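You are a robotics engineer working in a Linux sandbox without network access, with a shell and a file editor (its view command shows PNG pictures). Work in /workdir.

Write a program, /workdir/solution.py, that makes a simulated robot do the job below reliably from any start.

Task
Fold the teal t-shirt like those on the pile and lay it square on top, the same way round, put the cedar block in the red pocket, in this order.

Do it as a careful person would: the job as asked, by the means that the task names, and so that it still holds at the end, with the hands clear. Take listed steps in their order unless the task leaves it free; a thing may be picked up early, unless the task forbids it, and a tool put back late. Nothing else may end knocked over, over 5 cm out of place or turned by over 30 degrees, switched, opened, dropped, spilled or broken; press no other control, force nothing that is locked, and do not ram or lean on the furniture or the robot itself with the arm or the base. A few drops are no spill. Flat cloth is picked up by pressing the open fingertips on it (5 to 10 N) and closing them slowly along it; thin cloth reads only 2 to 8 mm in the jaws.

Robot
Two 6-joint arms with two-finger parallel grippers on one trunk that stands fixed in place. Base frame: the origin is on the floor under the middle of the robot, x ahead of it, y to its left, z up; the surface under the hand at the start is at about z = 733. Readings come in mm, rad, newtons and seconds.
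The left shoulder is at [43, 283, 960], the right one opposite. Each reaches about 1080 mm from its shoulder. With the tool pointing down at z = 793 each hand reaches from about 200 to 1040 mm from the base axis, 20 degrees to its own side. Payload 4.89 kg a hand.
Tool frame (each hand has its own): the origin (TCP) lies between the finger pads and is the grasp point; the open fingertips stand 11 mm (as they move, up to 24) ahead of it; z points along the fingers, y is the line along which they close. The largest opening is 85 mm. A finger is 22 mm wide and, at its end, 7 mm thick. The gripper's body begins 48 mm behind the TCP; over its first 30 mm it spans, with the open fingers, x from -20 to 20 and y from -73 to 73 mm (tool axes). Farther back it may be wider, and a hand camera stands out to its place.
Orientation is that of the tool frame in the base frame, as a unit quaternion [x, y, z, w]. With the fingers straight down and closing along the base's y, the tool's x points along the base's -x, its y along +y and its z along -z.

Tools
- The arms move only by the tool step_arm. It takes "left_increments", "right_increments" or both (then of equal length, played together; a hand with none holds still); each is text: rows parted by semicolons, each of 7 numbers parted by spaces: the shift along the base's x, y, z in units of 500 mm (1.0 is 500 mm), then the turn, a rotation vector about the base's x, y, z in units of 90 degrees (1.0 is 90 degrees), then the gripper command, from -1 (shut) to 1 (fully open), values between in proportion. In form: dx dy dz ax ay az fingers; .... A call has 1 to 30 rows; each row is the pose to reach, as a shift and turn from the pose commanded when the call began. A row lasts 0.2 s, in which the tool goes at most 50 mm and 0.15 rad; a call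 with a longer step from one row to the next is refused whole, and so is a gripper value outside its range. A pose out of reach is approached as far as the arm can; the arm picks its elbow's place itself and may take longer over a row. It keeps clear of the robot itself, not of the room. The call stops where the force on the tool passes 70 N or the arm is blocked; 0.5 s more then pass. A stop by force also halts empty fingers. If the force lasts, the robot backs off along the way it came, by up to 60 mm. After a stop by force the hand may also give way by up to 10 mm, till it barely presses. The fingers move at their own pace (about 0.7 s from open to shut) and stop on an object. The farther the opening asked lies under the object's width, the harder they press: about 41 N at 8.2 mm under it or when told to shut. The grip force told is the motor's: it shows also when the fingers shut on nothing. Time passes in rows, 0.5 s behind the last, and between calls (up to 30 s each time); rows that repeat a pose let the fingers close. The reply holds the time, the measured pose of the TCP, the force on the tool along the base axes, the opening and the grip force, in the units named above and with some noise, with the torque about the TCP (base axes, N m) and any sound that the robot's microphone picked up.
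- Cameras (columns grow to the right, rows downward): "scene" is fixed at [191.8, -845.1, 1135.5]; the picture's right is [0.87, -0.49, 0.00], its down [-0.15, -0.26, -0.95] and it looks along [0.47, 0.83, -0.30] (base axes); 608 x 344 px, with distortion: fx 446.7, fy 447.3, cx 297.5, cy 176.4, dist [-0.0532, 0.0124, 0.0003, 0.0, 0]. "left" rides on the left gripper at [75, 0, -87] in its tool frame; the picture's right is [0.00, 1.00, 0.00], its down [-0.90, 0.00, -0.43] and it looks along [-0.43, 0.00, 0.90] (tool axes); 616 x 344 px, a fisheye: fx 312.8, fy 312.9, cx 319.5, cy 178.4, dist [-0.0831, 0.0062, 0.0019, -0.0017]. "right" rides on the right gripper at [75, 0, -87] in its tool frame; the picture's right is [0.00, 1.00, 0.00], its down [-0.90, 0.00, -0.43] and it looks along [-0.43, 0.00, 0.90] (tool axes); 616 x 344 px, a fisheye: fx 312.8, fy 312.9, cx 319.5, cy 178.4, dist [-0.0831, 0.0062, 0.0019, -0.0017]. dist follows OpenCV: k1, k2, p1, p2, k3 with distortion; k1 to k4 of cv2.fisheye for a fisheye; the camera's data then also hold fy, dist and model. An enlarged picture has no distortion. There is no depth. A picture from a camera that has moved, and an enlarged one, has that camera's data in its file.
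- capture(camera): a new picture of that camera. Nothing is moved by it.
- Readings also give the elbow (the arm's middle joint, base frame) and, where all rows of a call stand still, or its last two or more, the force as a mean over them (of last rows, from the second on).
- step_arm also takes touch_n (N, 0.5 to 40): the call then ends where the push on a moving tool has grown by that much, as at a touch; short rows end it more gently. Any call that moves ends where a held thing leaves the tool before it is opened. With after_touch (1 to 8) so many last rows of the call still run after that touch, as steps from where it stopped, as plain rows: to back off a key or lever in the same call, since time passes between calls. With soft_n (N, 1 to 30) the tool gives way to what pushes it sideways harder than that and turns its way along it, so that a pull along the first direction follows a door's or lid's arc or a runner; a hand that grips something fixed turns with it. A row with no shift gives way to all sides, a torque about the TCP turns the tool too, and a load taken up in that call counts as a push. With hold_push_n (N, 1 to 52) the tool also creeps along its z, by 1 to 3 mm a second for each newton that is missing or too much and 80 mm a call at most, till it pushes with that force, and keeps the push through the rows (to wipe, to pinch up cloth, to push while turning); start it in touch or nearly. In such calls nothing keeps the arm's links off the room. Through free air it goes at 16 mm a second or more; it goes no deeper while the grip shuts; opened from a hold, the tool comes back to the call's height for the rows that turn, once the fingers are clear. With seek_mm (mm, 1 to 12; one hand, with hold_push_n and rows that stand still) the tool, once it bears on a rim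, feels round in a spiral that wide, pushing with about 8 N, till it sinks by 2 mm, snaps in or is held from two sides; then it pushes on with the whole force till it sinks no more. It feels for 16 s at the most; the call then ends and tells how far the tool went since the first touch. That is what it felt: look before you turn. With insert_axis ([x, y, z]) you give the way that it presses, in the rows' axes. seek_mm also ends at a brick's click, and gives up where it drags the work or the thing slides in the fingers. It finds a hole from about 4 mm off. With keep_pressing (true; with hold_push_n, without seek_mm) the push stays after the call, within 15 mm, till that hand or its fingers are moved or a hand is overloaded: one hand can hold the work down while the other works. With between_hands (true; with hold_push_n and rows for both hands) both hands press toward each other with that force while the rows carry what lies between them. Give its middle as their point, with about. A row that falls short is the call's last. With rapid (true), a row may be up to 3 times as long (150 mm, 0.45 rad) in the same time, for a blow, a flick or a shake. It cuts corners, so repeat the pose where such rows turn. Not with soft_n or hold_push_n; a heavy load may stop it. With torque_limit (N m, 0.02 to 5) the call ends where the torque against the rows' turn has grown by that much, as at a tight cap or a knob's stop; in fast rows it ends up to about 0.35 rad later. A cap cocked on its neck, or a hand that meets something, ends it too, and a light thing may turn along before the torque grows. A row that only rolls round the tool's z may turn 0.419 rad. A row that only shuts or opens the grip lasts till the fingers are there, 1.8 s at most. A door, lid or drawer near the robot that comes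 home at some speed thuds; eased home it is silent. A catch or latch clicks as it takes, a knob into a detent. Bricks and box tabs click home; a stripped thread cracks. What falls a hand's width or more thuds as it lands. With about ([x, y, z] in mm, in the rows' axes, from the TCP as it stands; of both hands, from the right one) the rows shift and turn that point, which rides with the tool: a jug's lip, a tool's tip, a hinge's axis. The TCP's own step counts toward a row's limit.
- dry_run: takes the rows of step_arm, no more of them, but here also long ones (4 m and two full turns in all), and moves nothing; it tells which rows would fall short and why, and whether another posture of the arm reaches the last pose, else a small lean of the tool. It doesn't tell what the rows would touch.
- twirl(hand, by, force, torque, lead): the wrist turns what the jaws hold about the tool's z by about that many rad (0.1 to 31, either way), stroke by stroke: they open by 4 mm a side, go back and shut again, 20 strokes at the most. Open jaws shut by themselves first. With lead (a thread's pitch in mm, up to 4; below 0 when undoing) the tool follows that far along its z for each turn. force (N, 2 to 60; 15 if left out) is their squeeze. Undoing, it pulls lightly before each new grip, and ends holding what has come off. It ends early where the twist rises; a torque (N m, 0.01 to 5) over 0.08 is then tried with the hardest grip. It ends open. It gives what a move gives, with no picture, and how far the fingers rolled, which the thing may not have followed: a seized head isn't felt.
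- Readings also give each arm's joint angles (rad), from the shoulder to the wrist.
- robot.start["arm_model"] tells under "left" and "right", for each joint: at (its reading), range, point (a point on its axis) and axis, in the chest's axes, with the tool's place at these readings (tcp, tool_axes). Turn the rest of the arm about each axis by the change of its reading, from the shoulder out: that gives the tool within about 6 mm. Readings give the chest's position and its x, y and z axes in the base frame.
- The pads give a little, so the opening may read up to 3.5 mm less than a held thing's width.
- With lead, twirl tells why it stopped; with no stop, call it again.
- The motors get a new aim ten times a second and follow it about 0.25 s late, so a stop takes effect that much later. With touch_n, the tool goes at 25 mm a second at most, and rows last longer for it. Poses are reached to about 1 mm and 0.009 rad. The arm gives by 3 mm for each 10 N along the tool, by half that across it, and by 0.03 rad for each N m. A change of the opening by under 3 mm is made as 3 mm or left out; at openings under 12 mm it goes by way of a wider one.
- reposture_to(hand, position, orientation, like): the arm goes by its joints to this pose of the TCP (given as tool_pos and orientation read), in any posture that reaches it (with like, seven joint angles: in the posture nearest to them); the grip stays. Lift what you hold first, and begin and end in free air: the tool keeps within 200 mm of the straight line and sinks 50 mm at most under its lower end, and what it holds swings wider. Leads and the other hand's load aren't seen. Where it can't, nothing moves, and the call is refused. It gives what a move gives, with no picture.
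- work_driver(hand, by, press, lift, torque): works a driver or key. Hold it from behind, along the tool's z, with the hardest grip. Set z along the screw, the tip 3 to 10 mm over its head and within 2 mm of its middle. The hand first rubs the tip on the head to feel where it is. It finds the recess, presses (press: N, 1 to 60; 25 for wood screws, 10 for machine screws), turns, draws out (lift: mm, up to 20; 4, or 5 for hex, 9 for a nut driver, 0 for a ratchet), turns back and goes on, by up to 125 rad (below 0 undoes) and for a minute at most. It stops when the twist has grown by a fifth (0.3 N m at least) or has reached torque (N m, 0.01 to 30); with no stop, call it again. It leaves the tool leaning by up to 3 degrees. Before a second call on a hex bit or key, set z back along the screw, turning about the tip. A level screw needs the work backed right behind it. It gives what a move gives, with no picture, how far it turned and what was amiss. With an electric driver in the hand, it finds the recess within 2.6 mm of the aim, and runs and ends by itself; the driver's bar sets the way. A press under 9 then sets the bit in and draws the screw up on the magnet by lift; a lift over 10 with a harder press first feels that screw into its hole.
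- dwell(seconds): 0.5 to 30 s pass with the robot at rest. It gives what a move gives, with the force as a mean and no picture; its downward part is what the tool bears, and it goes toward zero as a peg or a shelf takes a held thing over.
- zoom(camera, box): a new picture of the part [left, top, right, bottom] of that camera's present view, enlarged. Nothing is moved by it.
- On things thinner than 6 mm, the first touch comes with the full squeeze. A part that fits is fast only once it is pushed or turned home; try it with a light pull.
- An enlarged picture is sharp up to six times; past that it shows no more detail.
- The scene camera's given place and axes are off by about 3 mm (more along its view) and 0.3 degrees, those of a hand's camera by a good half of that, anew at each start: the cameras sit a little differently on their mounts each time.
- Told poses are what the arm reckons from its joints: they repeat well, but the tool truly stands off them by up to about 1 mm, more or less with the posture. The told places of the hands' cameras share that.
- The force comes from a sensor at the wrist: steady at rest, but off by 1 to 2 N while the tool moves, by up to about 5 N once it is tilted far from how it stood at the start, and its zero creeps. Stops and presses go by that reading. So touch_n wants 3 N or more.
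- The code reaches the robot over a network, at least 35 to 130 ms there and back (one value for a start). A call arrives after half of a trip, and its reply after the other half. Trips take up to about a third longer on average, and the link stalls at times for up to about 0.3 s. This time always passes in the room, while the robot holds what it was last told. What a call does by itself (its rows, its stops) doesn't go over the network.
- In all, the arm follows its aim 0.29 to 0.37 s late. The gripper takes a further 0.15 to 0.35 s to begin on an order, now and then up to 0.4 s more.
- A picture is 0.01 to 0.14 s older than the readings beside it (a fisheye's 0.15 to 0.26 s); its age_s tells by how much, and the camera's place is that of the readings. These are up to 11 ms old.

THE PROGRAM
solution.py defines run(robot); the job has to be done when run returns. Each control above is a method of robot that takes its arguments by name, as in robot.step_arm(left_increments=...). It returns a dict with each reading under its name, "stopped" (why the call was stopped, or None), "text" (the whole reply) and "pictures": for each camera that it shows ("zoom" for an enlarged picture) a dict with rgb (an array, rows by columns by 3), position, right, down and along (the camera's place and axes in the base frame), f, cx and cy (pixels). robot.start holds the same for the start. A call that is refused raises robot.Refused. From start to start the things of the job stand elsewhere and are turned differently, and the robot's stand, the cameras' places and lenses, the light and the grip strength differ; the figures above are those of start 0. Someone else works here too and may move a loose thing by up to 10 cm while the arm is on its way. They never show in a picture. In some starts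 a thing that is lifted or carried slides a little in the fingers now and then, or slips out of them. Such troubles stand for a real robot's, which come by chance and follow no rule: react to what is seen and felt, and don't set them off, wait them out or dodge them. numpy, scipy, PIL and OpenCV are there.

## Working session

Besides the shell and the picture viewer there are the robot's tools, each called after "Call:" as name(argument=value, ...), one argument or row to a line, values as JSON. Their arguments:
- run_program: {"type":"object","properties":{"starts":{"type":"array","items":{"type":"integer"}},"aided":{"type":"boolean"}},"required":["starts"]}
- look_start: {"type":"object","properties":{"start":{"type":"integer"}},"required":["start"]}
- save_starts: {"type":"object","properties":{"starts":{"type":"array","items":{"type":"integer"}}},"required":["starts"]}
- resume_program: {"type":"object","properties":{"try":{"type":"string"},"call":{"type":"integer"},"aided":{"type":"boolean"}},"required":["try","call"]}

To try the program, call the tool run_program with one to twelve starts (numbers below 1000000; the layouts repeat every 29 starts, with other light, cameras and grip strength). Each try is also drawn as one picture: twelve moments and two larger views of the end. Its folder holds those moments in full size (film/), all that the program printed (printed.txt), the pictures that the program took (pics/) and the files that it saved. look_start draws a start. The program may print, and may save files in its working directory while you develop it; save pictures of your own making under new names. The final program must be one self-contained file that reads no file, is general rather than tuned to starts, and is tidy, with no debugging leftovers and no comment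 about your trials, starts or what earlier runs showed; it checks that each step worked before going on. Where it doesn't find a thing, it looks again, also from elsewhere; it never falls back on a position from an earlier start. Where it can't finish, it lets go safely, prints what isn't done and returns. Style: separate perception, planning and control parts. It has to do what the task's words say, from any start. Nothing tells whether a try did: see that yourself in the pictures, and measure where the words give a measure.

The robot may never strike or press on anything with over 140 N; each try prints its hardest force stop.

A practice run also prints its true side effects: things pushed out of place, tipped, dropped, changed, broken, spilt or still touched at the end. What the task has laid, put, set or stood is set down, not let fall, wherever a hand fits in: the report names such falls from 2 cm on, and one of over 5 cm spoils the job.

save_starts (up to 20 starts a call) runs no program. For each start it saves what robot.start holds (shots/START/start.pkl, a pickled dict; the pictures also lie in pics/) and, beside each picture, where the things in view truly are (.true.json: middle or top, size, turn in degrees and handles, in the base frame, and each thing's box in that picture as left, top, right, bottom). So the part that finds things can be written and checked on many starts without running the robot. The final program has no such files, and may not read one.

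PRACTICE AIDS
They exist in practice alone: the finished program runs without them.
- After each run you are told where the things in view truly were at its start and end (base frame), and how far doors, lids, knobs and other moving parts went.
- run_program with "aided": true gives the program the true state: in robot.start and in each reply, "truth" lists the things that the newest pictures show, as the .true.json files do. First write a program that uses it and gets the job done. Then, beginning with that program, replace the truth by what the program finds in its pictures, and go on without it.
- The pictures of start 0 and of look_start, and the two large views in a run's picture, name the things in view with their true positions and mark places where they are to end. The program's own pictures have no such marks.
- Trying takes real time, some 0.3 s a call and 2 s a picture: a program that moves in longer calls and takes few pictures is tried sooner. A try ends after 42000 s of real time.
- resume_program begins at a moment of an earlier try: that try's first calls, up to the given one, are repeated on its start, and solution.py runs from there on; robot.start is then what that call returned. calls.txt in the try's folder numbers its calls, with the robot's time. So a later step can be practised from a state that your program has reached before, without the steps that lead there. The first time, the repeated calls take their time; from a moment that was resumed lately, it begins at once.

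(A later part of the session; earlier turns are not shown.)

View /workdir/dev/v.jpg

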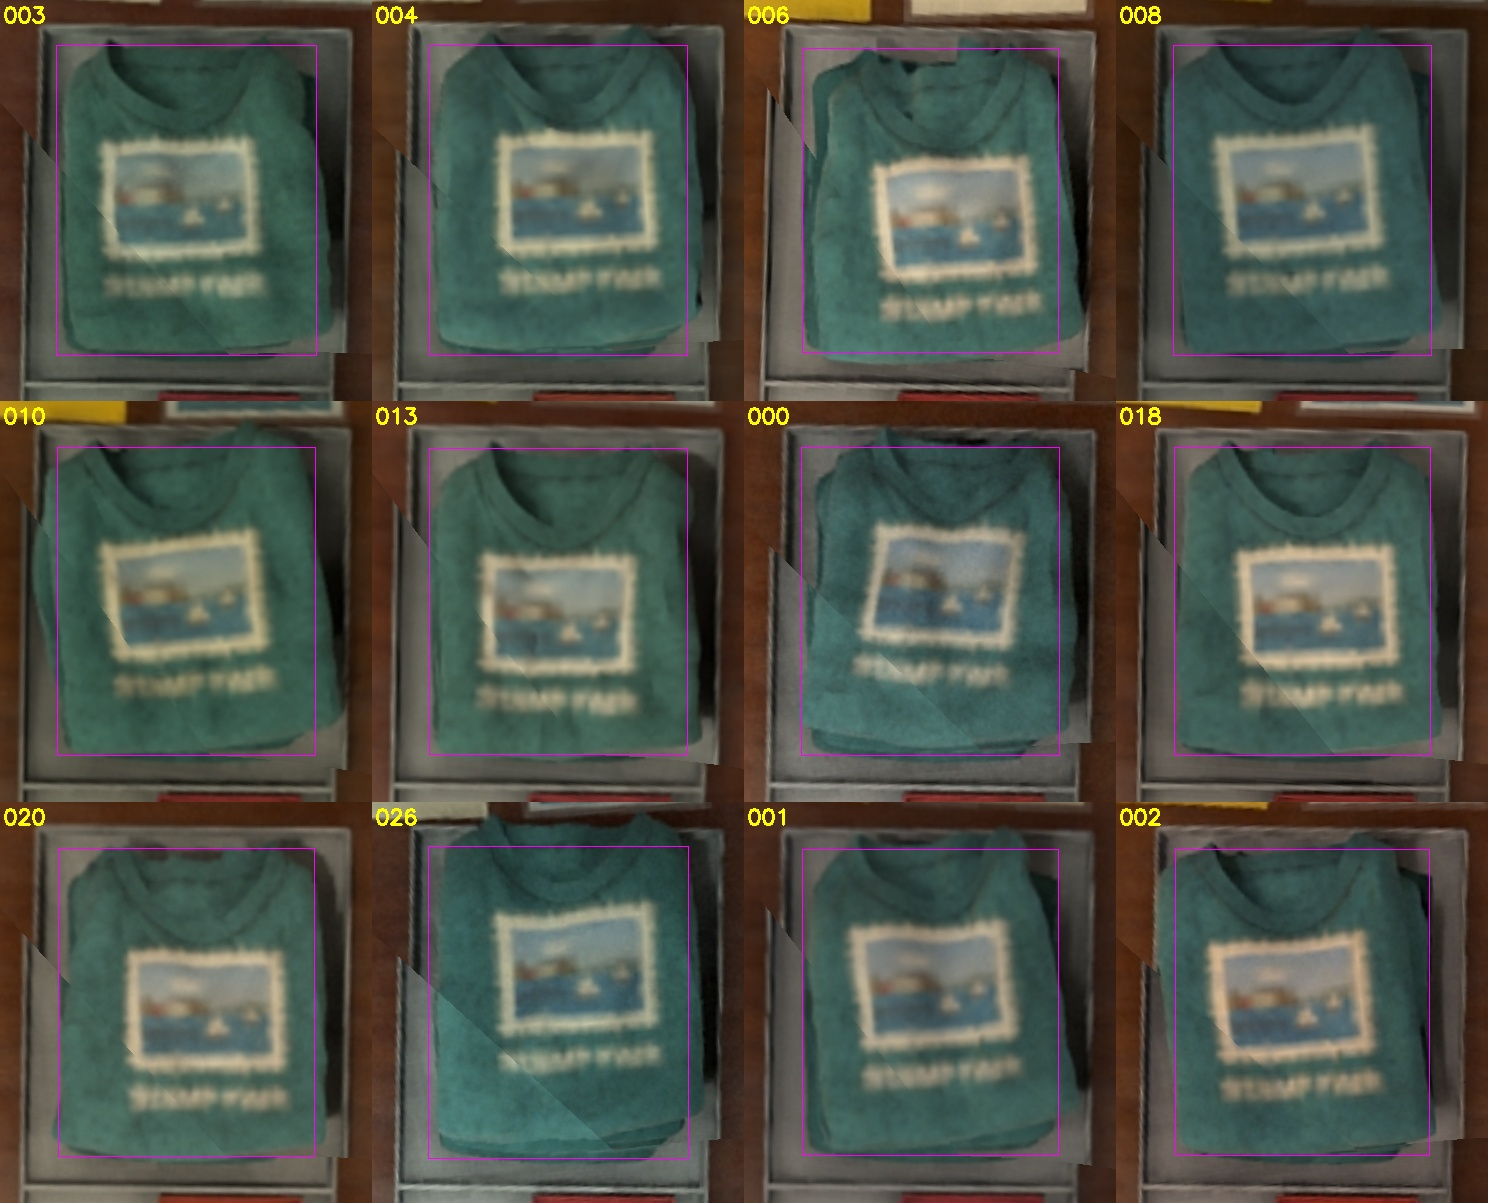

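```bash
cd /workdir; ls runs/028_start290018 | head; ls runs/028_start290018/pics | wc -l; ls runs/028_start290018/pics | tail -120 | grep -v json | tr '\n' ' '; cat runs/028_start290018/printed.txt; tail -130 runs/028_start290018/calls.txt | cut -c1-170
```

```text
calls.txt
film
film.png
pics
printed.txt
solution.py
102
000_left.png 000_right.png 000_scene.png 003_left.png 004_right.png 008_left.png 009_right.png 018_left.png 021_left.png 025_left.png 026_right.png 029_left.png 030_right.png 035_right.png 048_left.png 052_left.png 068_left.png 069_right.png 073_right.png 074_left.png 090_left.png 091_right.png 094_left.png 095_right.png 111_left.png 112_right.png 117_left.png 120_left.png 124_left.png 152_left.png 155_left.png 159_right.png 163_right.png 166_right.png 170_right.png 178_right.png 182_right.png 190_right.png 194_right.png 202_right.png 206_right.png 214_right.png 218_right.png 226_right.png 230_right.png 237_right.png 242_right.png 249_right.png 253_right.png 261_right.png 265_right.png Not done: the block is not in the pocket (it got away again and again).
102 170.6 s step_arm
103 173.4 s step_arm
104 178.3 s step_arm
105 179.7 s step_arm
106 186.5 s step_arm
107 189.0 s step_arm
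108 194.6 s step_arm
109 196.4 s step_arm
110 198.3 s step_arm
111 202.2 s step_arm
112 209.0 s step_arm
113 215.8 s step_arm
114 222.6 s step_arm
115 229.4 s step_arm
116 237.2 s step_arm
117 243.9 s step_arm
118 250.8 s step_arm
119 257.4 s step_arm
120 259.5 s step_arm
121 260.6 s dwell
122 260.7 s capture
123 262.3 s step_arm
124 263.4 s dwell
125 263.5 s capture
126 266.0 s step_arm
127 268.6 s step_arm
128 269.8 s dwell
129 269.9 s capture
130 271.2 s step_arm
131 272.3 s dwell
132 272.4 s capture
133 275.0 s step_arm
134 276.1 s dwell
135 276.2 s capture
136 279.4 s step_arm
137 280.6 s step_arm
138 281.7 s dwell
139 281.8 s capture
140 283.6 s step_arm
141 285.4 s step_arm
142 286.9 s step_arm
143 288.2 s step_arm
144 291.2 s step_arm
145 292.3 s dwell
146 292.4 s capture
147 295.6 s step_arm
148 296.8 s step_arm
149 297.9 s dwell
150 298.1 s capture
151 299.9 s step_arm
152 301.7 s step_arm
153 303.1 s step_arm
154 304.6 s step_arm
155 307.6 s step_arm
156 308.8 s dwell
157 309.1 s capture
158 312.2 s step_arm
159 313.5 s step_arm
160 314.6 s dwell
161 314.7 s capture
162 316.5 s step_arm
163 318.3 s step_arm
164 319.7 s step_arm
165 321.1 s step_arm
166 324.1 s step_arm
167 325.2 s dwell
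168 325.4 s capture
169 328.5 s step_arm
170 329.8 s step_arm
171 330.9 s dwell
172 331.0 s capture
173 332.8 s step_arm
174 334.6 s step_arm
175 336.0 s step_arm
176 337.4 s step_arm
177 340.6 s step_arm
178 341.7 s dwell
179 341.8 s capture
180 345.0 s step_arm
181 346.2 s step_arm
182 347.4 s dwell
183 347.5 s capture
184 349.3 s step_arm
185 351.1 s step_arm
186 352.5 s step_arm
187 354.0 s step_arm
188 357.0 s step_arm
189 358.3 s dwell
190 358.4 s capture
191 361.6 s step_arm
192 362.7 s step_arm
193 363.9 s dwell
194 364.0 s capture
195 365.8 s step_arm
196 367.6 s step_arm
197 369.2 s step_arm
198 370.7 s step_arm
199 373.7 s step_arm
200 374.8 s dwell
201 374.9 s capture
202 378.4 s step_arm
203 379.6 s step_arm
204 380.7 s dwell
205 380.8 s capture
206 382.6 s step_arm
207 384.4 s step_arm
208 385.9 s step_arm
209 387.3 s step_arm
210 390.5 s step_arm
211 391.6 s dwell
212 391.7 s capture
213 394.9 s step_arm
214 396.1 s step_arm
215 397.3 s dwell
216 397.4 s capture
217 399.2 s step_arm
218 401.0 s step_arm
219 402.6 s step_arm
220 404.1 s step_arm
221 407.1 s step_arm
222 408.3 s dwell
223 408.4 s capture
224 411.6 s step_arm
225 412.8 s step_arm
226 413.9 s dwell
227 414.1 s capture
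228 415.9 s step_arm
229 417.7 s step_arm
230 419.1 s step_arm
231 420.5 s step_arm
```

```bash
cd /workdir; cat dev/parts/a_head.py dev/parts/b_see.py
```

```text
"""Fold the teal t-shirt, lay it on the pile, then put the cedar block in the red pocket.

The shirt is folded in four moves:
  1. Both hands lift it by one fold line and lay it face down across the desk. That shakes it
     out and leaves the first side folded in.
  2. They fold the second side in, by its sleeve and its hem corner.
  3. They bring the hem up to the shoulders.
  4. The left hand gathers that fold into a stiff ridge and turns the packet over onto the pile.

Lengths are in mm and angles in degrees, in the base frame.
"""
from contextlib import suppress
from dataclasses import dataclass, replace
from enum import IntEnum
from itertools import combinations

import cv2
import numpy as np
from scipy import ndimage
from scipy.optimize import least_squares
from scipy.spatial import cKDTree
from scipy.spatial.transform import Rotation

HANDS = ("left", "right")
SIDE = {"left": 1, "right": -1}
OTHER = {"left": "right", "right": "left"}
UP = np.array([0.0, 0.0, 1.0])
ROUGH_DESK_Z = 733.0
TRAY_FLOOR, POCKET_RIM = 5.0, 12.0  # over the desk
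FULL_GAP = 85.0
FINGER_LENGTH = 23.0  # from the TCP to the nearly shut fingertips

# Half the outline of a t-shirt as (way from the hem, way from the middle line); it is scaled to fit.
HALF_PATTERN = np.array([(0, 0), (0, 166), (268, 166), (247, 205), (343, 257),
                         (402, 161), (433, 72), (448, 56), (437, 28), (435, 0)], float)
# Length, width and height of the block, by the face that it lies on.
BLOCK_STANCES = ((40, 26, 28), (40, 28, 26), (28, 26, 40))


class Trouble(Exception):
    """A step did not go as planned."""


def unit(vector):
    return np.asarray(vector, float) / np.linalg.norm(vector)


def heading(vector):
    return float(np.degrees(np.arctan2(vector[1], vector[0])))


def direction(angle):
    return np.array([np.cos(np.radians(angle)), np.sin(np.radians(angle))])


def left_of(vector):
    return np.array([-vector[1], vector[0]])


def wrap(angle, period=360.0):
    return (angle + period / 2) % period - period / 2


def at_height(point, z):
    return np.array([point[0], point[1], z], float)


@dataclass
class Frame:
    """Axes in the plane of the desk."""
    origin: np.ndarray
    along: np.ndarray
    across: np.ndarray

    @staticmethod
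    def turned(origin, angle):
        return Frame(np.asarray(origin, float), direction(angle), direction(angle + 90))

    def point(self, along, across=0.0):
        return self.origin + along * self.along + across * self.across

    def local(self, points):
        return (np.asarray(points) - self.origin) @ np.array([self.along, self.across]).T

    def facing(self, way):
        """The same axes, with `across` on the side of `way`."""
        return self if self.across @ way >= 0 else replace(self, across=-self.across)


# ---------------------------------------------------------------------------------------------
# Perception
# ---------------------------------------------------------------------------------------------

class Picture:
    """A picture from a hand camera, with the part of it that the gripper leaves clear."""

    def __init__(self, camera, tcp, rotation, gap):
        self.camera = camera
        self.position = np.asarray(camera["position"], float)
        self.rgb = np.asarray(camera["rgb"], np.float32)
        self.clear = np.zeros(self.rgb.shape[:2], np.uint8)
        self.clear[2:-2, 2:-2] = 1
        half = gap / 2
        finger = [(15, half - 4, 28 - gap / 8), (15, half + 11, 28 - gap / 8),
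                  (15, half - 4, -30), (22, half + 34, -38)]
        palm = [(22, 0, -34), (22, half + 34, -22), (22, half + 40, -75), (40, 0, -75)]
        for part in (finger, palm):
            for side in (1, -1):
                corners = [(x * face, y * side, z) for x, y, z in part for face in (1, -1)]
                columns, rows, _ = self.project(tcp + rotation.apply(corners))
                cv2.fillConvexPoly(self.clear, cv2.convexHull(np.int32(np.c_[columns, rows])), 0)

    def project(self, points):
        """Columns and rows of points, and how far they lie off the lens's axis (rad)."""
        camera = self.camera
        x, y, z = ((points - self.position) @ np.asarray(camera[axis]) for axis in ("right", "down", "along"))
        radius = np.hypot(x, y) + 1e-9
        angle = np.arctan2(radius, z)
        bent = angle * np.polyval([*camera["dist"][::-1], 1.0], angle ** 2)
        return (camera["cx"] + camera["f"] * bent * x / radius,
                camera["cy"] + camera["fy"] * bent * y / radius, angle)

    def sample(self, points):
        """Colours at a grid of points, and which of them are in view."""
        columns, rows, angle = (np.float32(values) for values in self.project(points))
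        seen = (cv2.remap(self.clear, columns, rows, cv2.INTER_NEAREST) > 0) & (angle < 0.98)
        return cv2.remap(self.rgb, columns, rows, cv2.INTER_LINEAR), seen


class TopView:
    """A level plane seen from above, each cell from the picture that looks at it most steeply."""

    def __init__(self, pictures, z, frame, reach, cell=2.0):
        self.cell = cell
        along, across = (np.arange(-r, r + cell / 2, cell) for r in np.broadcast_to(reach, 2))
        self.points = frame.origin + along[:, None, None] * frame.along + across[None, :, None] * frame.across
        grid = np.dstack([self.points, np.full(self.points.shape[:2], z)])
        self.rgb = np.zeros(grid.shape, np.float32)
        best = np.zeros(grid.shape[:2])
        for picture in pictures:
            colours, seen = picture.sample(grid)
            steepness = seen * (picture.position[2] - z) / np.linalg.norm(grid - picture.position, axis=2)
            self.rgb[steepness > best] = colours[steepness > best]
            best = np.maximum(best, steepness)
        self.seen = best > 0

    @staticmethod
    def around(pictures, z, centre, reach, cell=2.0):
        return TopView(pictures, z, Frame.turned(centre[:2], 0), reach, cell)

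    def teal(self):
        red, green, blue = np.moveaxis(cv2.GaussianBlur(self.rgb, (0, 0), 0.8), 2, 0)
        mask = (green - red > 0.07 * (green + red) + 1) & (blue > 0.62 * green) & (blue < 1.4 * green)
        return ndimage.binary_opening(mask & self.seen)

    def wood(self):
        return (self.rgb[..., 0] > 1.25 * self.rgb[..., 1]) & self.seen

    def patches(self, mask, least_area):
        """The connected parts of a mask that are large enough, largest first."""
        labels, _ = ndimage.label(mask)
        areas = np.bincount(labels.ravel())[1:] * self.cell ** 2
        return [labels == k + 1 for k in np.argsort(-areas) if areas[k] >= least_area]

    def cloths(self, least_area=8000):
        """Every teal piece in view, largest first."""
        teal = self.teal()
        outside = self.seen & ~ndimage.binary_fill_holes(teal)
        ground = np.any([np.zeros_like(teal), *self.patches(outside, 16000)], axis=0)
        beside_ground = ndimage.binary_dilation(ground) & ndimage.binary_erosion(self.seen, iterations=3)
        pieces = []
        for patch in self.patches(self.seen & ~ground, least_area):
            white = patch & (self.rgb[..., 0] > 1.15 * np.median(self.rgb[patch, 1])) & ~teal
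            white &= ndimage.binary_erosion(patch, iterations=4)
            if teal[patch].mean() > 0.4:
                pieces.append(Cloth(self.points[patch], self.points[patch & beside_ground],
                                    self.points[white], self.cell))
        return pieces


@dataclass
class Cloth:
    """Points of a piece of cloth: all over it, on its outline and on its print."""
    points: np.ndarray
    outline: np.ndarray
    printed: np.ndarray
    cell: float

    @property
    def area(self):
        return len(self.points) * self.cell ** 2

    @property
    def middle(self):
        return self.points.mean(axis=0)

    @property
    def face_up(self):
        return len(self.printed) * self.cell ** 2 > 600


def cloth_near(view, place):
    pieces = [piece for piece in view.cloths() if np.linalg.norm(piece.points - place, axis=1).min() < 110]
    if not pieces:
        raise Trouble("the cloth is not where it was expected")
    return min(pieces, key=lambda piece: np.linalg.norm(piece.middle - place))


def find_shirt_and_pile(view):
    """The spread shirt and the pile are the two teal things with a print; None unless both show."""
    printed = [piece for piece in view.cloths(20000) if piece.face_up]
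    if len(printed) < 2 or printed[0].area < 100000:
        return None
    return printed[0], max(printed[1:], key=lambda piece: len(piece.printed))


def print_height(pictures, place, heights):
    """The height at which the pictures agree best on the print near a place."""
    scores = []
    for z in heights:
        views = [TopView.around([picture], z, place, 60) for picture in pictures]
        matches = []
        for first, second in combinations(views, 2):
            both = first.seen & second.seen
            if both.mean() > 0.5:
                matches.append(np.corrcoef(first.rgb[both, 0], second.rgb[both, 0])[0, 1])
        scores.append(np.mean(matches) if matches else -1.0)
    if max(scores) < 0.3:
        raise Trouble("the pictures do not agree on a height")
    return float(heights[int(np.argmax(scores))])


class Pattern:
    """The outline of a t-shirt, to be laid over outline points."""

    def __init__(self):
        corners = np.vstack([HALF_PATTERN, HALF_PATTERN[-2::-1] * (1, -1)])
        edges = [np.linspace(a, b, int(np.linalg.norm(b - a)), endpoint=False) for a, b in zip(corners, corners[1:])]
        self.points = np.vstack(edges)
        self.normals = np.vstack([np.tile(left_of(unit(edge[1] - edge[0])), (len(edge), 1)) for edge in edges])
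        self.tree = cKDTree(self.points)

    def misses(self, frame, scale, outline):
        """How far each point lies outside the pattern."""
        local = frame.local(outline) / scale
        distance, nearest = self.tree.query(local)
        outward = np.sum((local - self.points[nearest]) * self.normals[nearest], axis=1)
        return scale * np.where(distance < 2, outward, np.copysign(distance, outward))

    def fit(self, frame, scale, outline, free_scale=False):
        """The frame (hem middle, toward the collar) and scale nearest to a guess, and their cost."""
        def unpack(values):
            turned = Frame.turned(values[:2], values[2] / 4)
            size = values[3] / 200 if free_scale else scale
            return replace(turned, origin=turned.point(-220 * size)), size

        values = np.r_[frame.point(220 * scale), 4 * heading(frame.along), 200 * scale]
        for tolerance in (20, 6, 2.5):
            result = least_squares(lambda v: self.misses(*unpack(v), outline), values,
                                   loss="cauchy", f_scale=tolerance, max_nfev=25)
            values = result.x
        fitted, size = unpack(values)
        return fitted.facing(frame.across), size, result.cost


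PATTERN = Pattern()


@dataclass
class Shirt:
    """A spread shirt. `rumpled` tells for each side (+1, -1 across) how much outline is out of place."""
    frame: Frame
    scale: float
    rumpled: dict
    cloth: Cloth


def read_shirt(cloth):
    rough = heading(cloth.printed.mean(axis=0) - cloth.middle)
    guesses = [Frame.turned(cloth.middle - 225 * direction(rough + turn), rough + turn) for turn in (-20, 0, 20)]
    frame, scale, _ = min((PATTERN.fit(guess, 1.0, cloth.outline[::2], free_scale=True) for guess in guesses),
                          key=lambda fit: fit[2])
    astray = np.clip((np.abs(PATTERN.misses(frame, scale, cloth.outline)) - 6) / 10, 0, 1) * cloth.cell
    across = frame.local(cloth.outline)[:, 1]
    return Shirt(frame, scale, {side: float(astray[across * side > 0].sum()) for side in (1, -1)}, cloth)


@dataclass
class Rectangle:
    """A frame in the middle of a thing, with its size along and across."""
    frame: Frame
    length: float
    width: float

    def overhang(self, points):
        """How far the outermost points reach past each of the four edges."""
        local = self.frame.local(points)
        return np.r_[local.max(axis=0), -local.min(axis=0)] - np.tile((self.length / 2, self.width / 2), 2)

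    def has_in_middle(self, point):
        return bool(np.all(np.abs(self.frame.local(point)) < (0.2 * self.length, 0.2 * self.width)))


def edge_line(local, axis, sign, span):
    """Slope and offset of the outermost edge toward sign * axis, over a span of the other axis."""
    out, run = sign * local[:, axis], local[:, 1 - axis]
    stations = [s for s in np.arange(*span, 4.0) if np.any(np.abs(run - s) <= 2)]
    if len(stations) < 4:
        raise Trouble("an edge is not in view")
    reach = np.array([sign * out[np.abs(run - s) <= 2].max() for s in stations])
    return least_squares(lambda line: np.polyval(line, stations) - reach, [0.0, np.median(reach)],
                         loss="soft_l1", f_scale=1.5).x


def read_rectangle(points, rough_heading):
    """The rectangle through the straight middle parts of a patch's four edges."""
    centre, _, angle = cv2.minAreaRect(np.float32(points))
    frame = Frame.turned(centre, rough_heading + wrap(angle - rough_heading, 90))
    for _ in range(2):
        local = frame.local(points)
        half = np.ptp(local, axis=0) / 2
        ends = [edge_line(local, 0, sign, (-0.8 * half[1], 0.8 * half[1])) for sign in (1, -1)]
        sides = [edge_line(local, 1, sign, (-0.8 * half[0], 0.8 * half[0])) for sign in (1, -1)]
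        slope = np.average([sides[0][0] + sides[1][0], -ends[0][0] - ends[1][0]], weights=half ** 2) / 2
        frame = Frame.turned(frame.point((ends[0][1] + ends[1][1]) / 2, (sides[0][1] + sides[1][1]) / 2),
                             heading(frame.along) + np.degrees(slope))
    return Rectangle(frame, ends[0][1] - ends[1][1], sides[0][1] - sides[1][1])


class Stage(IntEnum):
    """How far the shirt has got."""
    SPREAD, ONE_SIDE_IN, STRIP, PACKET, ON_PILE = range(5)


def stage_of(cloth, pile):
    """Told from the face and the size of a shirt on the desk."""
    width, length = sorted(cv2.minAreaRect(np.float32(cloth.points))[1])
    if length > 1.75 * pile.length:
        if width > 1.9 * pile.width and cloth.face_up:
            return Stage.SPREAD
        if not cloth.face_up:
            return Stage.ONE_SIDE_IN if width > pile.width + 45 else Stage.STRIP
    elif abs(length - pile.length) < 55 and abs(width - pile.width) < 55 and not cloth.face_up:
        return Stage.PACKET
    raise Trouble("the shirt has lost its shape")


def read_one_side_in(cloth, rough, scale, width):
    """The frame of a shirt that is folded in on the side of `rough.across`, and that fold's way from its middle."""
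    frame = replace(rough, origin=cloth.middle)
    local = frame.local(cloth.points)
    slope, fold = edge_line(local, 1, 1, (-190, 150))
    hem = edge_line(local, 0, -1, (fold - 170, fold - 30))[1]
    frame = Frame.turned(frame.point(hem, fold + slope * hem - width / 2),
                         heading(frame.along + slope * frame.across)).facing(rough.across)
    frame, _, _ = PATTERN.fit(frame, scale, cloth.outline[frame.local(cloth.outline)[:, 1] < 50])
    fold = edge_line(frame.local(cloth.points), 1, 1, (20, 400 * scale))
    return frame, float(np.polyval(fold, 220 * scale))


@dataclass
class Strip:
    """A shirt with both sides folded in."""
    frame: Frame  # hem middle, toward the collar
    length: float  # up to the neck
    width: float
    corners: list  # of the hem


def read_strip(cloth, collar):
    outline = read_rectangle(cloth.points, collar)
    local = outline.frame.local(cloth.points)
    ends = []
    for sign, share in ((-1, 0.42), (1, 0.25)):
        span = sorted((0.1 * sign * outline.length, 0.45 * sign * outline.length))
        end = edge_line(local, 0, sign, (-share * outline.width, share * outline.width))
        sides = [np.polyval(edge_line(local, 1, side, span), end[1]) for side in (1, -1)]
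        ends.append([outline.frame.point(np.polyval(end, side), side) for side in sides])
    hem, neck = np.mean(ends, axis=1)
    return Strip(Frame.turned(hem, heading(neck - hem)), np.linalg.norm(neck - hem), outline.width, ends[0])


def chest_sample(pictures, z, shirt):
    """What the shirt looks like where it will show once it is folded."""
    chest = Frame.turned(shirt.frame.point(322 * shirt.scale), heading(shirt.frame.along))
    return TopView(pictures, z, chest, (74, 60)).rgb[..., 0]


def collar_heading(pictures, z, pile, chest):
    """Which of the pile's four sides has the collar: the turn at which it looks like the shirt's chest."""
    def likeness(angle):
        top = TopView(pictures, z, Frame.turned(pile.frame.origin, angle), (100, 86)).rgb[..., 0]
        return cv2.matchTemplate(top, chest, cv2.TM_CCOEFF_NORMED).max()
    return wrap(max((heading(pile.frame.along) + turn for turn in (0, 90, 180, 270)), key=likeness))


def cloth_has_moved(before, now, z, place):
    """Whether new pictures show cloth where the old ones showed the desk, or the other way round."""
    old, new = (TopView.around(pictures, z, place, 100) for pictures in (before, now))
    changed = ndimage.binary_opening(old.teal() & new.wood() | old.wood() & new.teal(), iterations=3)
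    return changed.sum() * old.cell ** 2 > 1200


def find_pocket(pictures, z, near):
    """The deep red rectangle near the pile, with its long side along; None if it does not show."""
    view = TopView.around(pictures, z, near, 330)
    red, green, blue = np.moveaxis(cv2.GaussianBlur(view.rgb, (0, 0), 1) + 4, 2, 0)
    redness = np.log(red / green)
    grey = (np.abs(redness) < 0.3) & (np.abs(np.log(blue / green)) < 0.35) & view.seen
    found = []
    for level in np.arange(0.5, 1.3, 0.1):
        for patch in view.patches(ndimage.binary_opening(redness > level, iterations=2), 3500):
            patch = ndimage.binary_fill_holes(patch)
            centre, size, angle = cv2.minAreaRect(np.float32(view.points[patch]))
            rim = ndimage.binary_dilation(patch, iterations=8) & ~patch
            filled = patch.sum() * view.cell ** 2 / np.prod(np.add(size, view.cell))
            if 85 < max(size) < 135 and 42 < min(size) < 80 and filled > 0.8 and view.seen[rim].all() \
                    and grey[rim].mean() > 0.1:
                found.append(Rectangle(Frame.turned(centre, angle + 90 * (size[1] > size[0])), max(size), min(size)))
    return found[len(found) // 2] if found else None


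@dataclass
class Block:
    frame: Frame  # along its longer side
    size: tuple  # length, width, height
    foot_z: float
    contrast: float


def face_contrast(view, length, width):
    """For each cell: by how much an orange rectangle there stands out from the wood on all four sides."""
    red, green, blue = np.moveaxis(np.log(view.rgb + 3), 2, 0)
    glow = 1.5 * red - 0.5 * green
    wood = np.float32((red - green > 0.2) & view.seen)

    def mean(image, size, shift=(0, 0)):
        smooth = ndimage.uniform_filter(image, [2 * int(s / view.cell / 2) + 1 for s in size])
        return ndimage.shift(smooth, -np.array(shift) / view.cell, order=1) if np.any(shift) else smooth

    steps = []
    for sign in (1, -1):
        for size, way, half in (((4, 0.8 * width), (sign, 0), length / 2), ((0.8 * length, 4), (0, sign), width / 2)):
            inner, outer = (mean(glow, size, np.multiply(way, half + offset)) for offset in (-3, 3))
            steps.append(np.minimum(inner - outer, 0.5))
    face, border, round_about = (0.8 * length, 0.8 * width), (length + 12, width + 12), (100, 100)
    wood_redness = mean((red - green) * wood, round_about) / (mean(wood, round_about) + 1e-6)
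    cedar = (mean(red - green, face) > np.maximum(wood_redness + 0.02, 0.4)) & (mean(green - blue, face) > 0.12)
    even = mean(glow ** 2, face) - mean(glow, face) ** 2 < 0.1 ** 2
    whole = mean(np.float32(view.seen), border) > 0.99
    fits = cedar & even & whole & (mean(wood, border) > 0.85)
    return (0.7 * np.min(steps, axis=0) + 0.3 * np.mean(steps, axis=0)) * fits, whole


def best_face(pictures, ground_z, near, reach, cell, angles, stances, skip=()):
    """The place, turn and stance of the block on which the pictures agree best, away from places to skip."""
    best = None
    for size in stances:
        for angle in angles:
            views = [TopView([p], ground_z + size[2], Frame.turned(near, angle), reach, cell) for p in pictures]
            contrasts, wholes = zip(*(face_contrast(view, *size[:2]) for view in views))
            score = sum(contrasts) / np.maximum(sum(wholes), min(len(pictures), 2))
            for place in skip:
                score[np.linalg.norm(views[0].points - place, axis=2) < 40] = 0
            peak = np.unravel_index(np.argmax(score), score.shape)
            if best is None or score[peak] > best.contrast:
                best = Block(Frame.turned(views[0].points[peak], angle), size, ground_z, float(score[peak]))
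    return best


def find_block(pictures, ground_z, near, reach, skip=()):
    """The block on the desk within reach of a place, by its top face; None if it does not show."""
    rough = best_face(pictures, ground_z, near, reach, 2.5, range(0, 180, 20), BLOCK_STANCES[::2], skip)
    angles = heading(rough.frame.along) + np.arange(-15, 16, 3)
    block = best_face(pictures, ground_z, rough.frame.origin, 44, 1.0, angles, BLOCK_STANCES)
    return block if block.contrast > 0.08 else None


def find_block_on_tray(pictures, ground_z, pocket):
    """The block in the pocket or beside it: a small patch that is about as red as the pocket, but yellower."""
    view = TopView(pictures, ground_z + 24, pocket.frame, (190, 60), 1.0)
    red, green, blue = np.moveaxis(np.log(cv2.GaussianBlur(view.rgb, (0, 0), 1.5) + 3), 2, 0)
    inside = np.all(np.abs(pocket.frame.local(view.points)) < (0.42 * pocket.length, 0.4 * pocket.width), axis=2)
    reddish = (red - green > 0.55 * np.median((red - green)[inside])) & (red > np.median(red[inside]) - 0.6)
    hue = 2 * green - red - blue
    yellow = (hue - np.percentile(hue[inside], 35)) * reddish
    well_in_view = ndimage.binary_erosion(view.seen, iterations=4)
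    found = []
    for level in (0.1, 0.15, 0.2, 0.27, 0.35):
        for patch in view.patches(ndimage.binary_opening(yellow > level, iterations=5), 550):
            centre, sides, angle = cv2.minAreaRect(np.float32(view.points[patch]))
            contrast = yellow[patch].mean() - yellow[ndimage.binary_dilation(patch, iterations=8) & ~patch].mean()
            if 22 < min(sides) < 42 and max(sides) < 54 and contrast > 0.12 and well_in_view[patch].all():
                size = min(BLOCK_STANCES[::2], key=lambda stance: abs(stance[0] + 2 - max(sides)))
                found.append(Block(Frame.turned(centre, angle + 90 * (sides[1] > sides[0])), size, ground_z, contrast))
    return min(found, key=lambda block: np.linalg.norm(block.frame.origin - pocket.frame.origin), default=None)
```

```bash
cd /workdir; cat dev/parts/e_job.py
```

```text
# ---------------------------------------------------------------------------------------------
# The job
# ---------------------------------------------------------------------------------------------

MOST_MOVES = 9  # for the shirt and for the block, with those that have to be repeated
# How the shirt is looked at: its outline's height, the hands' height, and how far ahead of its middle they look.
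SHIRT_VIEWS = {Stage.SPREAD: (3, 340, (-130, 130)), Stage.ONE_SIDE_IN: (4, 380, (0,)),
               Stage.STRIP: (6, 300, (0,)), Stage.PACKET: (13, 280, (0,))}


class Job:
    def __init__(self, robot):
        self.hands = Hands(robot)
        self.z = ROUGH_DESK_Z
        self.desk = None  # Frame of the work area
        self.pile = None  # Rectangle, along toward the collars
        self.pile_z = None
        self.width = None  # of the folded shirt
        self.scale = 1.0  # of the shirt against the pattern
        self.chest = None  # what the shirt's chest looks like
        self.frame = None  # of the shirt: hem middle, toward the collar
        self.place = None  # where the shirt was last known to lie
        self.seen = []  # the pictures that it was last seen in
        self.pocket = None  # Rectangle
        self.block_place = None  # where the block was last known to be

    # Getting out of the way

    def park(self, hand):
        self.hands.move({hand: Pose.upright((520, 380 * SIDE[hand]), self.z + 260, 0, FULL_GAP)})

    def part_hands(self):
        """Each hand goes up and toward its own side."""
        self.hands.move_toward({hand: pose.shifted(90 * unit(ARM_BASE[hand][:2] - pose.tip[:2]), 70)
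                                for hand, pose in self.hands.poses().items()})

    def get_clear(self):
        """Set down what the hands hold, and take them out of the way."""
        for hand in [hand for hand in HANDS if self.hands.holds(hand)]:
            with suppress(Trouble):
                self.hands.touch_down(hand, self.hands.pose(hand).tip[2] - self.z - 6)
        for hand in HANDS:
            if self.hands.pose(hand).tip[2] < self.z + 110:
                with suppress(Trouble):
                    self.hands.let_go([hand], min(max(self.hands.gap(hand) + 14, 44), FULL_GAP), rise=3)
        with suppress(Trouble):
            self.part_hands()

    # Looking

    def look_down(self, place, height, apart=140.0):
        return self.hands.look_from({hand: viewpoint(hand, place, self.z, height, SIDE[hand] * apart)
                                     for hand in HANDS})

    def look_at_shirt(self, stage):
        """Look at the place where the shirt should be, and follow it if it lies off that place."""
        thickness, height, depths = SHIRT_VIEWS[stage]
        for _ in range(3):
            self.seen = [p for depth in depths for p in self.look_down(self.place + (depth, 0), height)]
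            cloth = cloth_near(TopView.around(self.seen, self.z + thickness, self.place, 400), self.place)
            off, self.place = np.linalg.norm(cloth.middle - self.place), cloth.middle
            if off < 70:
                break
        return cloth

    def inspect_shirt(self, expected):
        """The stage that the shirt is seen to be in, and its cloth."""
        with suppress(Trouble):
            cloth = self.look_at_shirt(expected)
            if stage_of(cloth, self.pile) == expected:
                return expected, cloth
        cloth = self.look_at_shirt(Stage.SPREAD)
        stage = stage_of(cloth, self.pile)
        return stage, cloth if stage == Stage.SPREAD else self.look_at_shirt(stage)

    def look_at_pile(self, place):
        return [picture for shift in ((-50, 30), (40, -70)) for picture in
                self.hands.look_from({"left": viewpoint("left", place + (shift[0], 0), self.z, 330, shift[1])})]

    def survey(self):
        """Find the pile, the free place beside it and their heights; returns the shirt's cloth."""
        pictures, found = [], None
        for count, place in enumerate(((520, 100), (800, 100), (650, 300), (650, -150))):
            pictures += self.look_down(np.array(place, float), 370, apart=230)
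            found = find_shirt_and_pile(TopView.around(pictures, self.z, (720, 100), (480, 800), 3.0))
            if found and count:
                break
        if not found:
            raise Trouble("the shirt and the pile were not both found")
        self.place = found[0].middle
        self.hands.follow([{"right": Pose.upright(self.place + (-120, -60), self.z + height, 0, 30)}
                           for height in (90, 32)])
        self.hands.touch_down("right", 64)
        self.z = self.hands.pose("right").tip[2] - 3.3
        self.hands.move({"right": self.hands.pose("right").shifted(up=90)})
        self.park("right")

        over_pile = self.look_at_pile(found[1].middle)
        self.pile_z = print_height(over_pile, found[1].middle, self.z + np.arange(10, 110, 2.0)) + 4
        self.read_pile(over_pile, found[1].middle, 0)
        shirt = read_shirt(self.look_at_shirt(Stage.SPREAD))
        self.chest = chest_sample(self.seen, self.z + 3, shirt)
        self.read_pile(over_pile, found[1].middle, collar_heading(over_pile, self.pile_z, self.pile, self.chest))
        self.desk = work_area(shirt, self.pile)
        self.width = self.pile.width - 2
        return shirt.cloth

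    def read_pile(self, pictures, place, collar):
        view = TopView.around(pictures, self.pile_z - 12, place, 260)
        self.pile = read_rectangle(cloth_near(view, place).points, collar)

    # Folding

    def come_down_on(self, grips, clearance=12.0, first=()):
        """Bring the open fingers just over the cloth, and see that it still lies as it was seen."""
        hover = {hand: in_reach(hand, grip.shifted(up=clearance).backed(70)) for hand, grip in grips.items()}
        self.hands.follow([*first, hover])
        for picture, grip in zip(self.hands.pictures(grips), grips.values()):
            if cloth_has_moved(self.seen, [picture], self.z + clearance / 2, grip.tip):
                raise Trouble("the shirt has been moved")
        self.hands.move({hand: grip.shifted(up=clearance) for hand, grip in grips.items()}, 30)

    def choose_side(self, shirt):
        """The shirt's frame as its smoother side shows it, with `across` pointing to that side."""
        def cost(side):
            frame = shirt.frame.facing(side * shirt.frame.across)
            pull = plan_first_grips(frame, shirt.scale, self.width, self.desk, self.z).pull
            crossing = max(0.0, frame.point(225, 100)[1] * np.sign(frame.across[1]) - 150)
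            return max(shirt.rumpled[side] - 12, 0) + 0.1 * np.linalg.norm(pull) + 0.02 * crossing
        frame = shirt.frame.facing(min((1, -1), key=cost) * shirt.frame.across)
        outline = shirt.cloth.outline[frame.local(shirt.cloth.outline)[:, 1] > 20]
        frame, self.scale, _ = PATTERN.fit(frame, shirt.scale, outline, free_scale=True)
        return frame

    def fold_first_side(self, cloth):
        frame = self.choose_side(read_shirt(cloth))
        plan = plan_first_grips(frame, self.scale, self.width, self.desk, self.z)
        near_hand, far_hand = plan.near_hand, OTHER[plan.near_hand]
        grips = {near_hand: in_reach(near_hand, plan.near, plan.away)}
        if plan.pull.any():
            self.park(far_hand)
            self.come_down_on(grips)
            self.hands.pinch([near_hand])
            self.hands.move({near_hand: self.hands.pose(near_hand).shifted(plan.pull)}, 20)
            frame = replace(frame, origin=frame.origin + plan.pull)
            above = in_reach(far_hand, plan.far.shifted(plan.pull, 20), plan.away).backed(130)
            self.hands.move_toward({far_hand: in_reach(far_hand, above.shifted(200 * frame.across, 40))})
            self.seen = self.hands.look_from({far_hand: in_reach(far_hand, above)})
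            far = plan.far.tip[:2] + plan.pull
            outline = cloth_near(TopView.around(self.seen, self.z + 3, far, 300), far).outline
            frame, _, _ = PATTERN.fit(frame, self.scale, outline[np.linalg.norm(outline - far, axis=1) < 200])
            plan = plan_first_grips(frame, self.scale, self.width, self.desk, self.z)
            grips = {}
        grips[far_hand] = in_reach(far_hand, plan.far.shifted(up=12), plan.away).shifted(up=-12)
        self.come_down_on(grips)
        self.hands.pinch(grips)

        hang = self.width / 2 + FOLD_TAKE_UP + HALF_PATTERN[:, 1].max() * self.scale
        lift, lay = plan_first_fold(self.hands.poses(), hang, frame.point(220 * self.scale), self.desk, self.z)
        hem_hand = near_hand if frame.along @ plan.away > 0 else far_hand
        along = -SIDE[hem_hand] * self.desk.across
        self.frame = Frame(lay[-1][hem_hand].tip[:2] - 24 * along - (self.width / 2 - 16) * self.desk.along,
                           along, self.desk.along)
        self.place = self.frame.point(235 * self.scale, -60)
        self.hands.follow(lift, 35)
        self.hands.follow(lay, 25)
        self.hands.let_go(HANDS)

    def fold_second_side(self, cloth):
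        self.frame, first_line = read_one_side_in(cloth, self.frame, self.scale, self.width)
        line = np.clip(self.width - first_line, first_line - 12, first_line + 12)
        sleeve_hand, grips = plan_second_grips(self.frame, self.scale, cloth, line, self.z)
        pull = plan_pull(self.frame, self.scale, self.width, self.desk, self.z) if len(grips) == 2 else 0.0
        self.come_down_on(grips)
        self.hands.pinch(grips)
        self.place = self.frame.point(220 * self.scale, -pull - EDGE_GAP / 2)
        self.hands.follow(plan_second_fold(self.frame, grips, sleeve_hand, line, pull, self.z), 25)
        self.hands.let_go(grips)

    def fold_hem_up(self, cloth):
        strip = read_strip(cloth, heading(self.frame.along))
        self.frame = strip.frame.facing(self.desk.along)
        grips, way = plan_hem_fold(strip, self.desk, self.z)
        middle = np.mean([grip.tip for grip in grips.values()], axis=0)
        apart = {hand: in_reach(hand, grip.shifted(0.7 * (grip.tip - middle)[:2] + (-40, 30 * SIDE[hand]), 150))
                 for hand, grip in grips.items()}
        self.come_down_on(grips, 20, first=[apart])
        self.hands.pinch(grips)
        self.hands.follow(way, 25)
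        self.hands.let_go(HANDS, 26)
        self.part_hands()
        self.place = strip.frame.point(0.75 * strip.length)

    def lay_on_pile(self, cloth):
        packet = read_rectangle(cloth.points, heading(self.frame.along))
        self.park("right")
        self.read_pile(self.look_at_pile(self.pile.frame.origin), self.pile.frame.origin,
                       heading(self.pile.frame.along))
        grip, yaw = plan_ridge_grip(packet, self.z)
        self.come_down_on({"left": grip}, 26, first=[{"left": in_reach("left", grip.shifted(up=180))}])
        self.hands.gather("left")
        lift, lay = plan_stacking(packet, yaw, self.pile, self.z, self.pile_z)
        self.hands.follow(lift, 25)
        self.hands.follow(lay, 15)
        self.hands.let_go(["left"], gap=64, rise=8, back=60)

    def fold_and_stack(self):
        """Make the move that the shirt's state calls for, and look at what came of it, until it is on the pile."""
        moves = (self.fold_first_side, self.fold_second_side, self.fold_hem_up, self.lay_on_pile)
        stage, cloth = Stage.SPREAD, self.survey()
        for _ in range(MOST_MOVES):
            try:
                moves[stage](cloth)
                stage = Stage(stage + 1)
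            except Trouble:
                self.get_clear()
            if stage == Stage.ON_PILE:
                return
            stage, cloth = self.inspect_shirt(stage)
        raise Trouble("a fold went wrong again and again")

    def smooth_stack(self):
        """Pat the shirt flat, and see that it lies like those under it."""
        above, *way = plan_smoothing(self.pile, self.pile_z)
        self.hands.move(above)
        self.hands.follow(way, 28)
        middle = self.pile.frame.origin
        pictures = self.look_at_pile(middle)
        top_z = print_height(pictures, middle, self.pile_z + np.arange(-14, 60, 2.0))
        top = cloth_near(TopView.around(pictures, top_z - 4, middle, 260), middle)
        collar = collar_heading(pictures, top_z, self.pile, self.chest)
        if not top.face_up or direction(collar) @ self.pile.frame.along < 0.7:
            raise Trouble("its front does not show as on the others")
        if self.pile.overhang(top.points).max() > 25:
            raise Trouble("it reaches over the pile's edge")

    # The block

    def search_block(self):
        """Look over the desk for the block, and look closely at each thing that might be it."""
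        rejected = []
        for hand, ahead, aside in (("right", 280, -290), ("right", 200, -60), ("left", 150, 200),
                                   ("right", 100, -400), ("left", 50, 400)):
            self.park(OTHER[hand])
            place = self.desk.point(ahead, aside)
            pictures = [p for shift in (-50, 50) for p in
                        self.hands.look_from({hand: viewpoint(hand, place + (shift, 0), self.z, 300, shift)})]
            for _ in range(3):
                guess = find_block(pictures, self.z, place, 260, rejected)
                if guess is None:
                    break
                block = self.look_at_block(hand, guess.frame.origin)
                if block:
                    return hand, block
                rejected.append(guess.frame.origin)
        raise Trouble("the block was not found")

    def look_at_block(self, hand, place):
        pictures = self.hands.look_from({hand: viewpoint(hand, place, self.z, 150)})
        block = find_block(pictures, self.z, place, 130)
        return block if block and block.contrast > 0.17 else None

    def locate_block(self):
        """The block and the hand on its side: where it was left or lost, else anywhere."""
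        if self.block_place is None:
            return self.search_block()
        hand = "left" if self.desk.local(self.block_place)[1] > -120 else "right"
        self.park(OTHER[hand])
        if self.pocket and self.pocket.overhang([self.block_place]).max() < 70:
            for height in (150, 200):
                pictures = self.hands.look_from({hand: viewpoint(hand, self.pocket.frame.origin, self.z, height)})
                self.pocket = find_pocket(pictures, self.z + POCKET_RIM, self.block_place) or self.pocket
                block = find_block_on_tray(pictures, self.z + TRAY_FLOOR, self.pocket)
                if block:
                    return hand, block
        block = self.look_at_block(hand, self.block_place)
        return (hand, block) if block else self.search_block()

    def locate_pocket(self):
        for along, across in ((-150, 0), (-150, -120), (-150, 120), (0, 0)):
            near = self.pile.frame.origin + along * self.desk.along + across * self.desk.across
            pictures = self.hands.look_from({"left": viewpoint("left", near, self.z, 240)})
            pocket = find_pocket(pictures, self.z + POCKET_RIM, near)
            if pocket:
                return pocket
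        raise Trouble("the red pocket was not found")

    def pick_block(self, hand, block):
        """The left hand prefers the block's ends, as the pocket has room for fingers there; the right one its sides."""
        for long_way in (hand == "left", hand != "left"):
            grip, span = plan_block_grip(hand, block, long_way)
            self.hands.move_toward({hand: in_reach(hand, grip.shifted(up=130))})
            pictures = self.hands.look_from({hand: grip.shifted(up=60)})
            if block.foot_z == self.z:
                again = find_block(pictures, self.z, block.frame.origin, 60)
                if again is None or np.linalg.norm(again.frame.origin - block.frame.origin) > 9:
                    raise Trouble("the block has been moved")
            self.hands.sink(hand, 60, force=6.0)
            short = self.hands.pose(hand).tip[2] - grip.tip[2]
            if short < 6:
                self.hands.follow([{hand: grip.shifted(up=max(short, 0)).opened(span - 12)}] * 2)
                if abs(self.hands.gap(hand) - span) > 6:
                    raise Trouble("the fingers missed the block")
                return
        raise Trouble("there is no room for the fingers beside the block")

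    def carry_block(self, hand, places, yaw, ground_z):
        """Carry the block low by way of some places, and set it down at the last."""
        held = self.hands.pose(hand)
        height = self.z + BLOCK_CARRY_HEIGHT + BLOCK_GRIP_HEIGHT
        poses = [replace(held, tip=at_height(held.tip, height)),
                 *(in_reach(hand, Pose.upright(place, height, yaw, held.gap)) for place in places),
                 Pose.upright(places[-1], ground_z + BLOCK_GRIP_HEIGHT + 16, yaw, held.gap)]
        try:
            self.hands.follow([{hand: pose} for pose in poses], 22)
            self.hands.touch_down(hand, 28)
        finally:
            self.block_place = self.hands.pose(hand).tip[:2]
        self.hands.let_go([hand], max(self.hands.gap(hand), held.gap + 10) + 14)

    def move_block_on(self, hand, block):
        """The right hand sets the block down for the left one, which takes it to the pocket."""
        if hand == "right":
            self.pick_block(hand, block)
            clear_of_neighbours = self.desk.point(self.desk.local(block.frame.origin)[0], -170)
            self.carry_block(hand, [clear_of_neighbours, self.desk.point(10, 0)], heading(self.desk.across), self.z)
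        else:
            self.pocket = self.locate_pocket()
            self.pick_block(hand, block)
            middle = self.pocket.frame.origin
            in_line = self.desk.point(self.desk.local(middle)[0], max(self.desk.local(block.frame.origin)[1], 100))
            self.carry_block(hand, [in_line, middle], wrap(heading(self.pocket.frame.across), 180), self.z + TRAY_FLOOR)

    def pocket_block(self):
        """Move the block on until it is seen to lie in the pocket."""
        for _ in range(MOST_MOVES):
            hand, block = self.locate_block()
            self.block_place = block.frame.origin
            if self.pocket and self.pocket.has_in_middle(self.block_place):
                return self.park(hand)
            try:
                self.move_block_on(hand, block)
            except Trouble:
                self.get_clear()
        raise Trouble("it got away again and again")


def run(robot):
    job = Job(robot)

    def succeeds(step, undone):
        try:
            step()
        except (Trouble, ValueError) as trouble:
            job.get_clear()
            print(f"Not done: {undone} ({trouble}).")
            return False
        return True

    if succeeds(job.fold_and_stack, "the shirt is not folded and on the pile, so the block was left where it is"):
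        succeeds(job.smooth_stack, "the shirt does not lie neatly on the pile")
        succeeds(job.pocket_block, "the block is not in the pocket")
```

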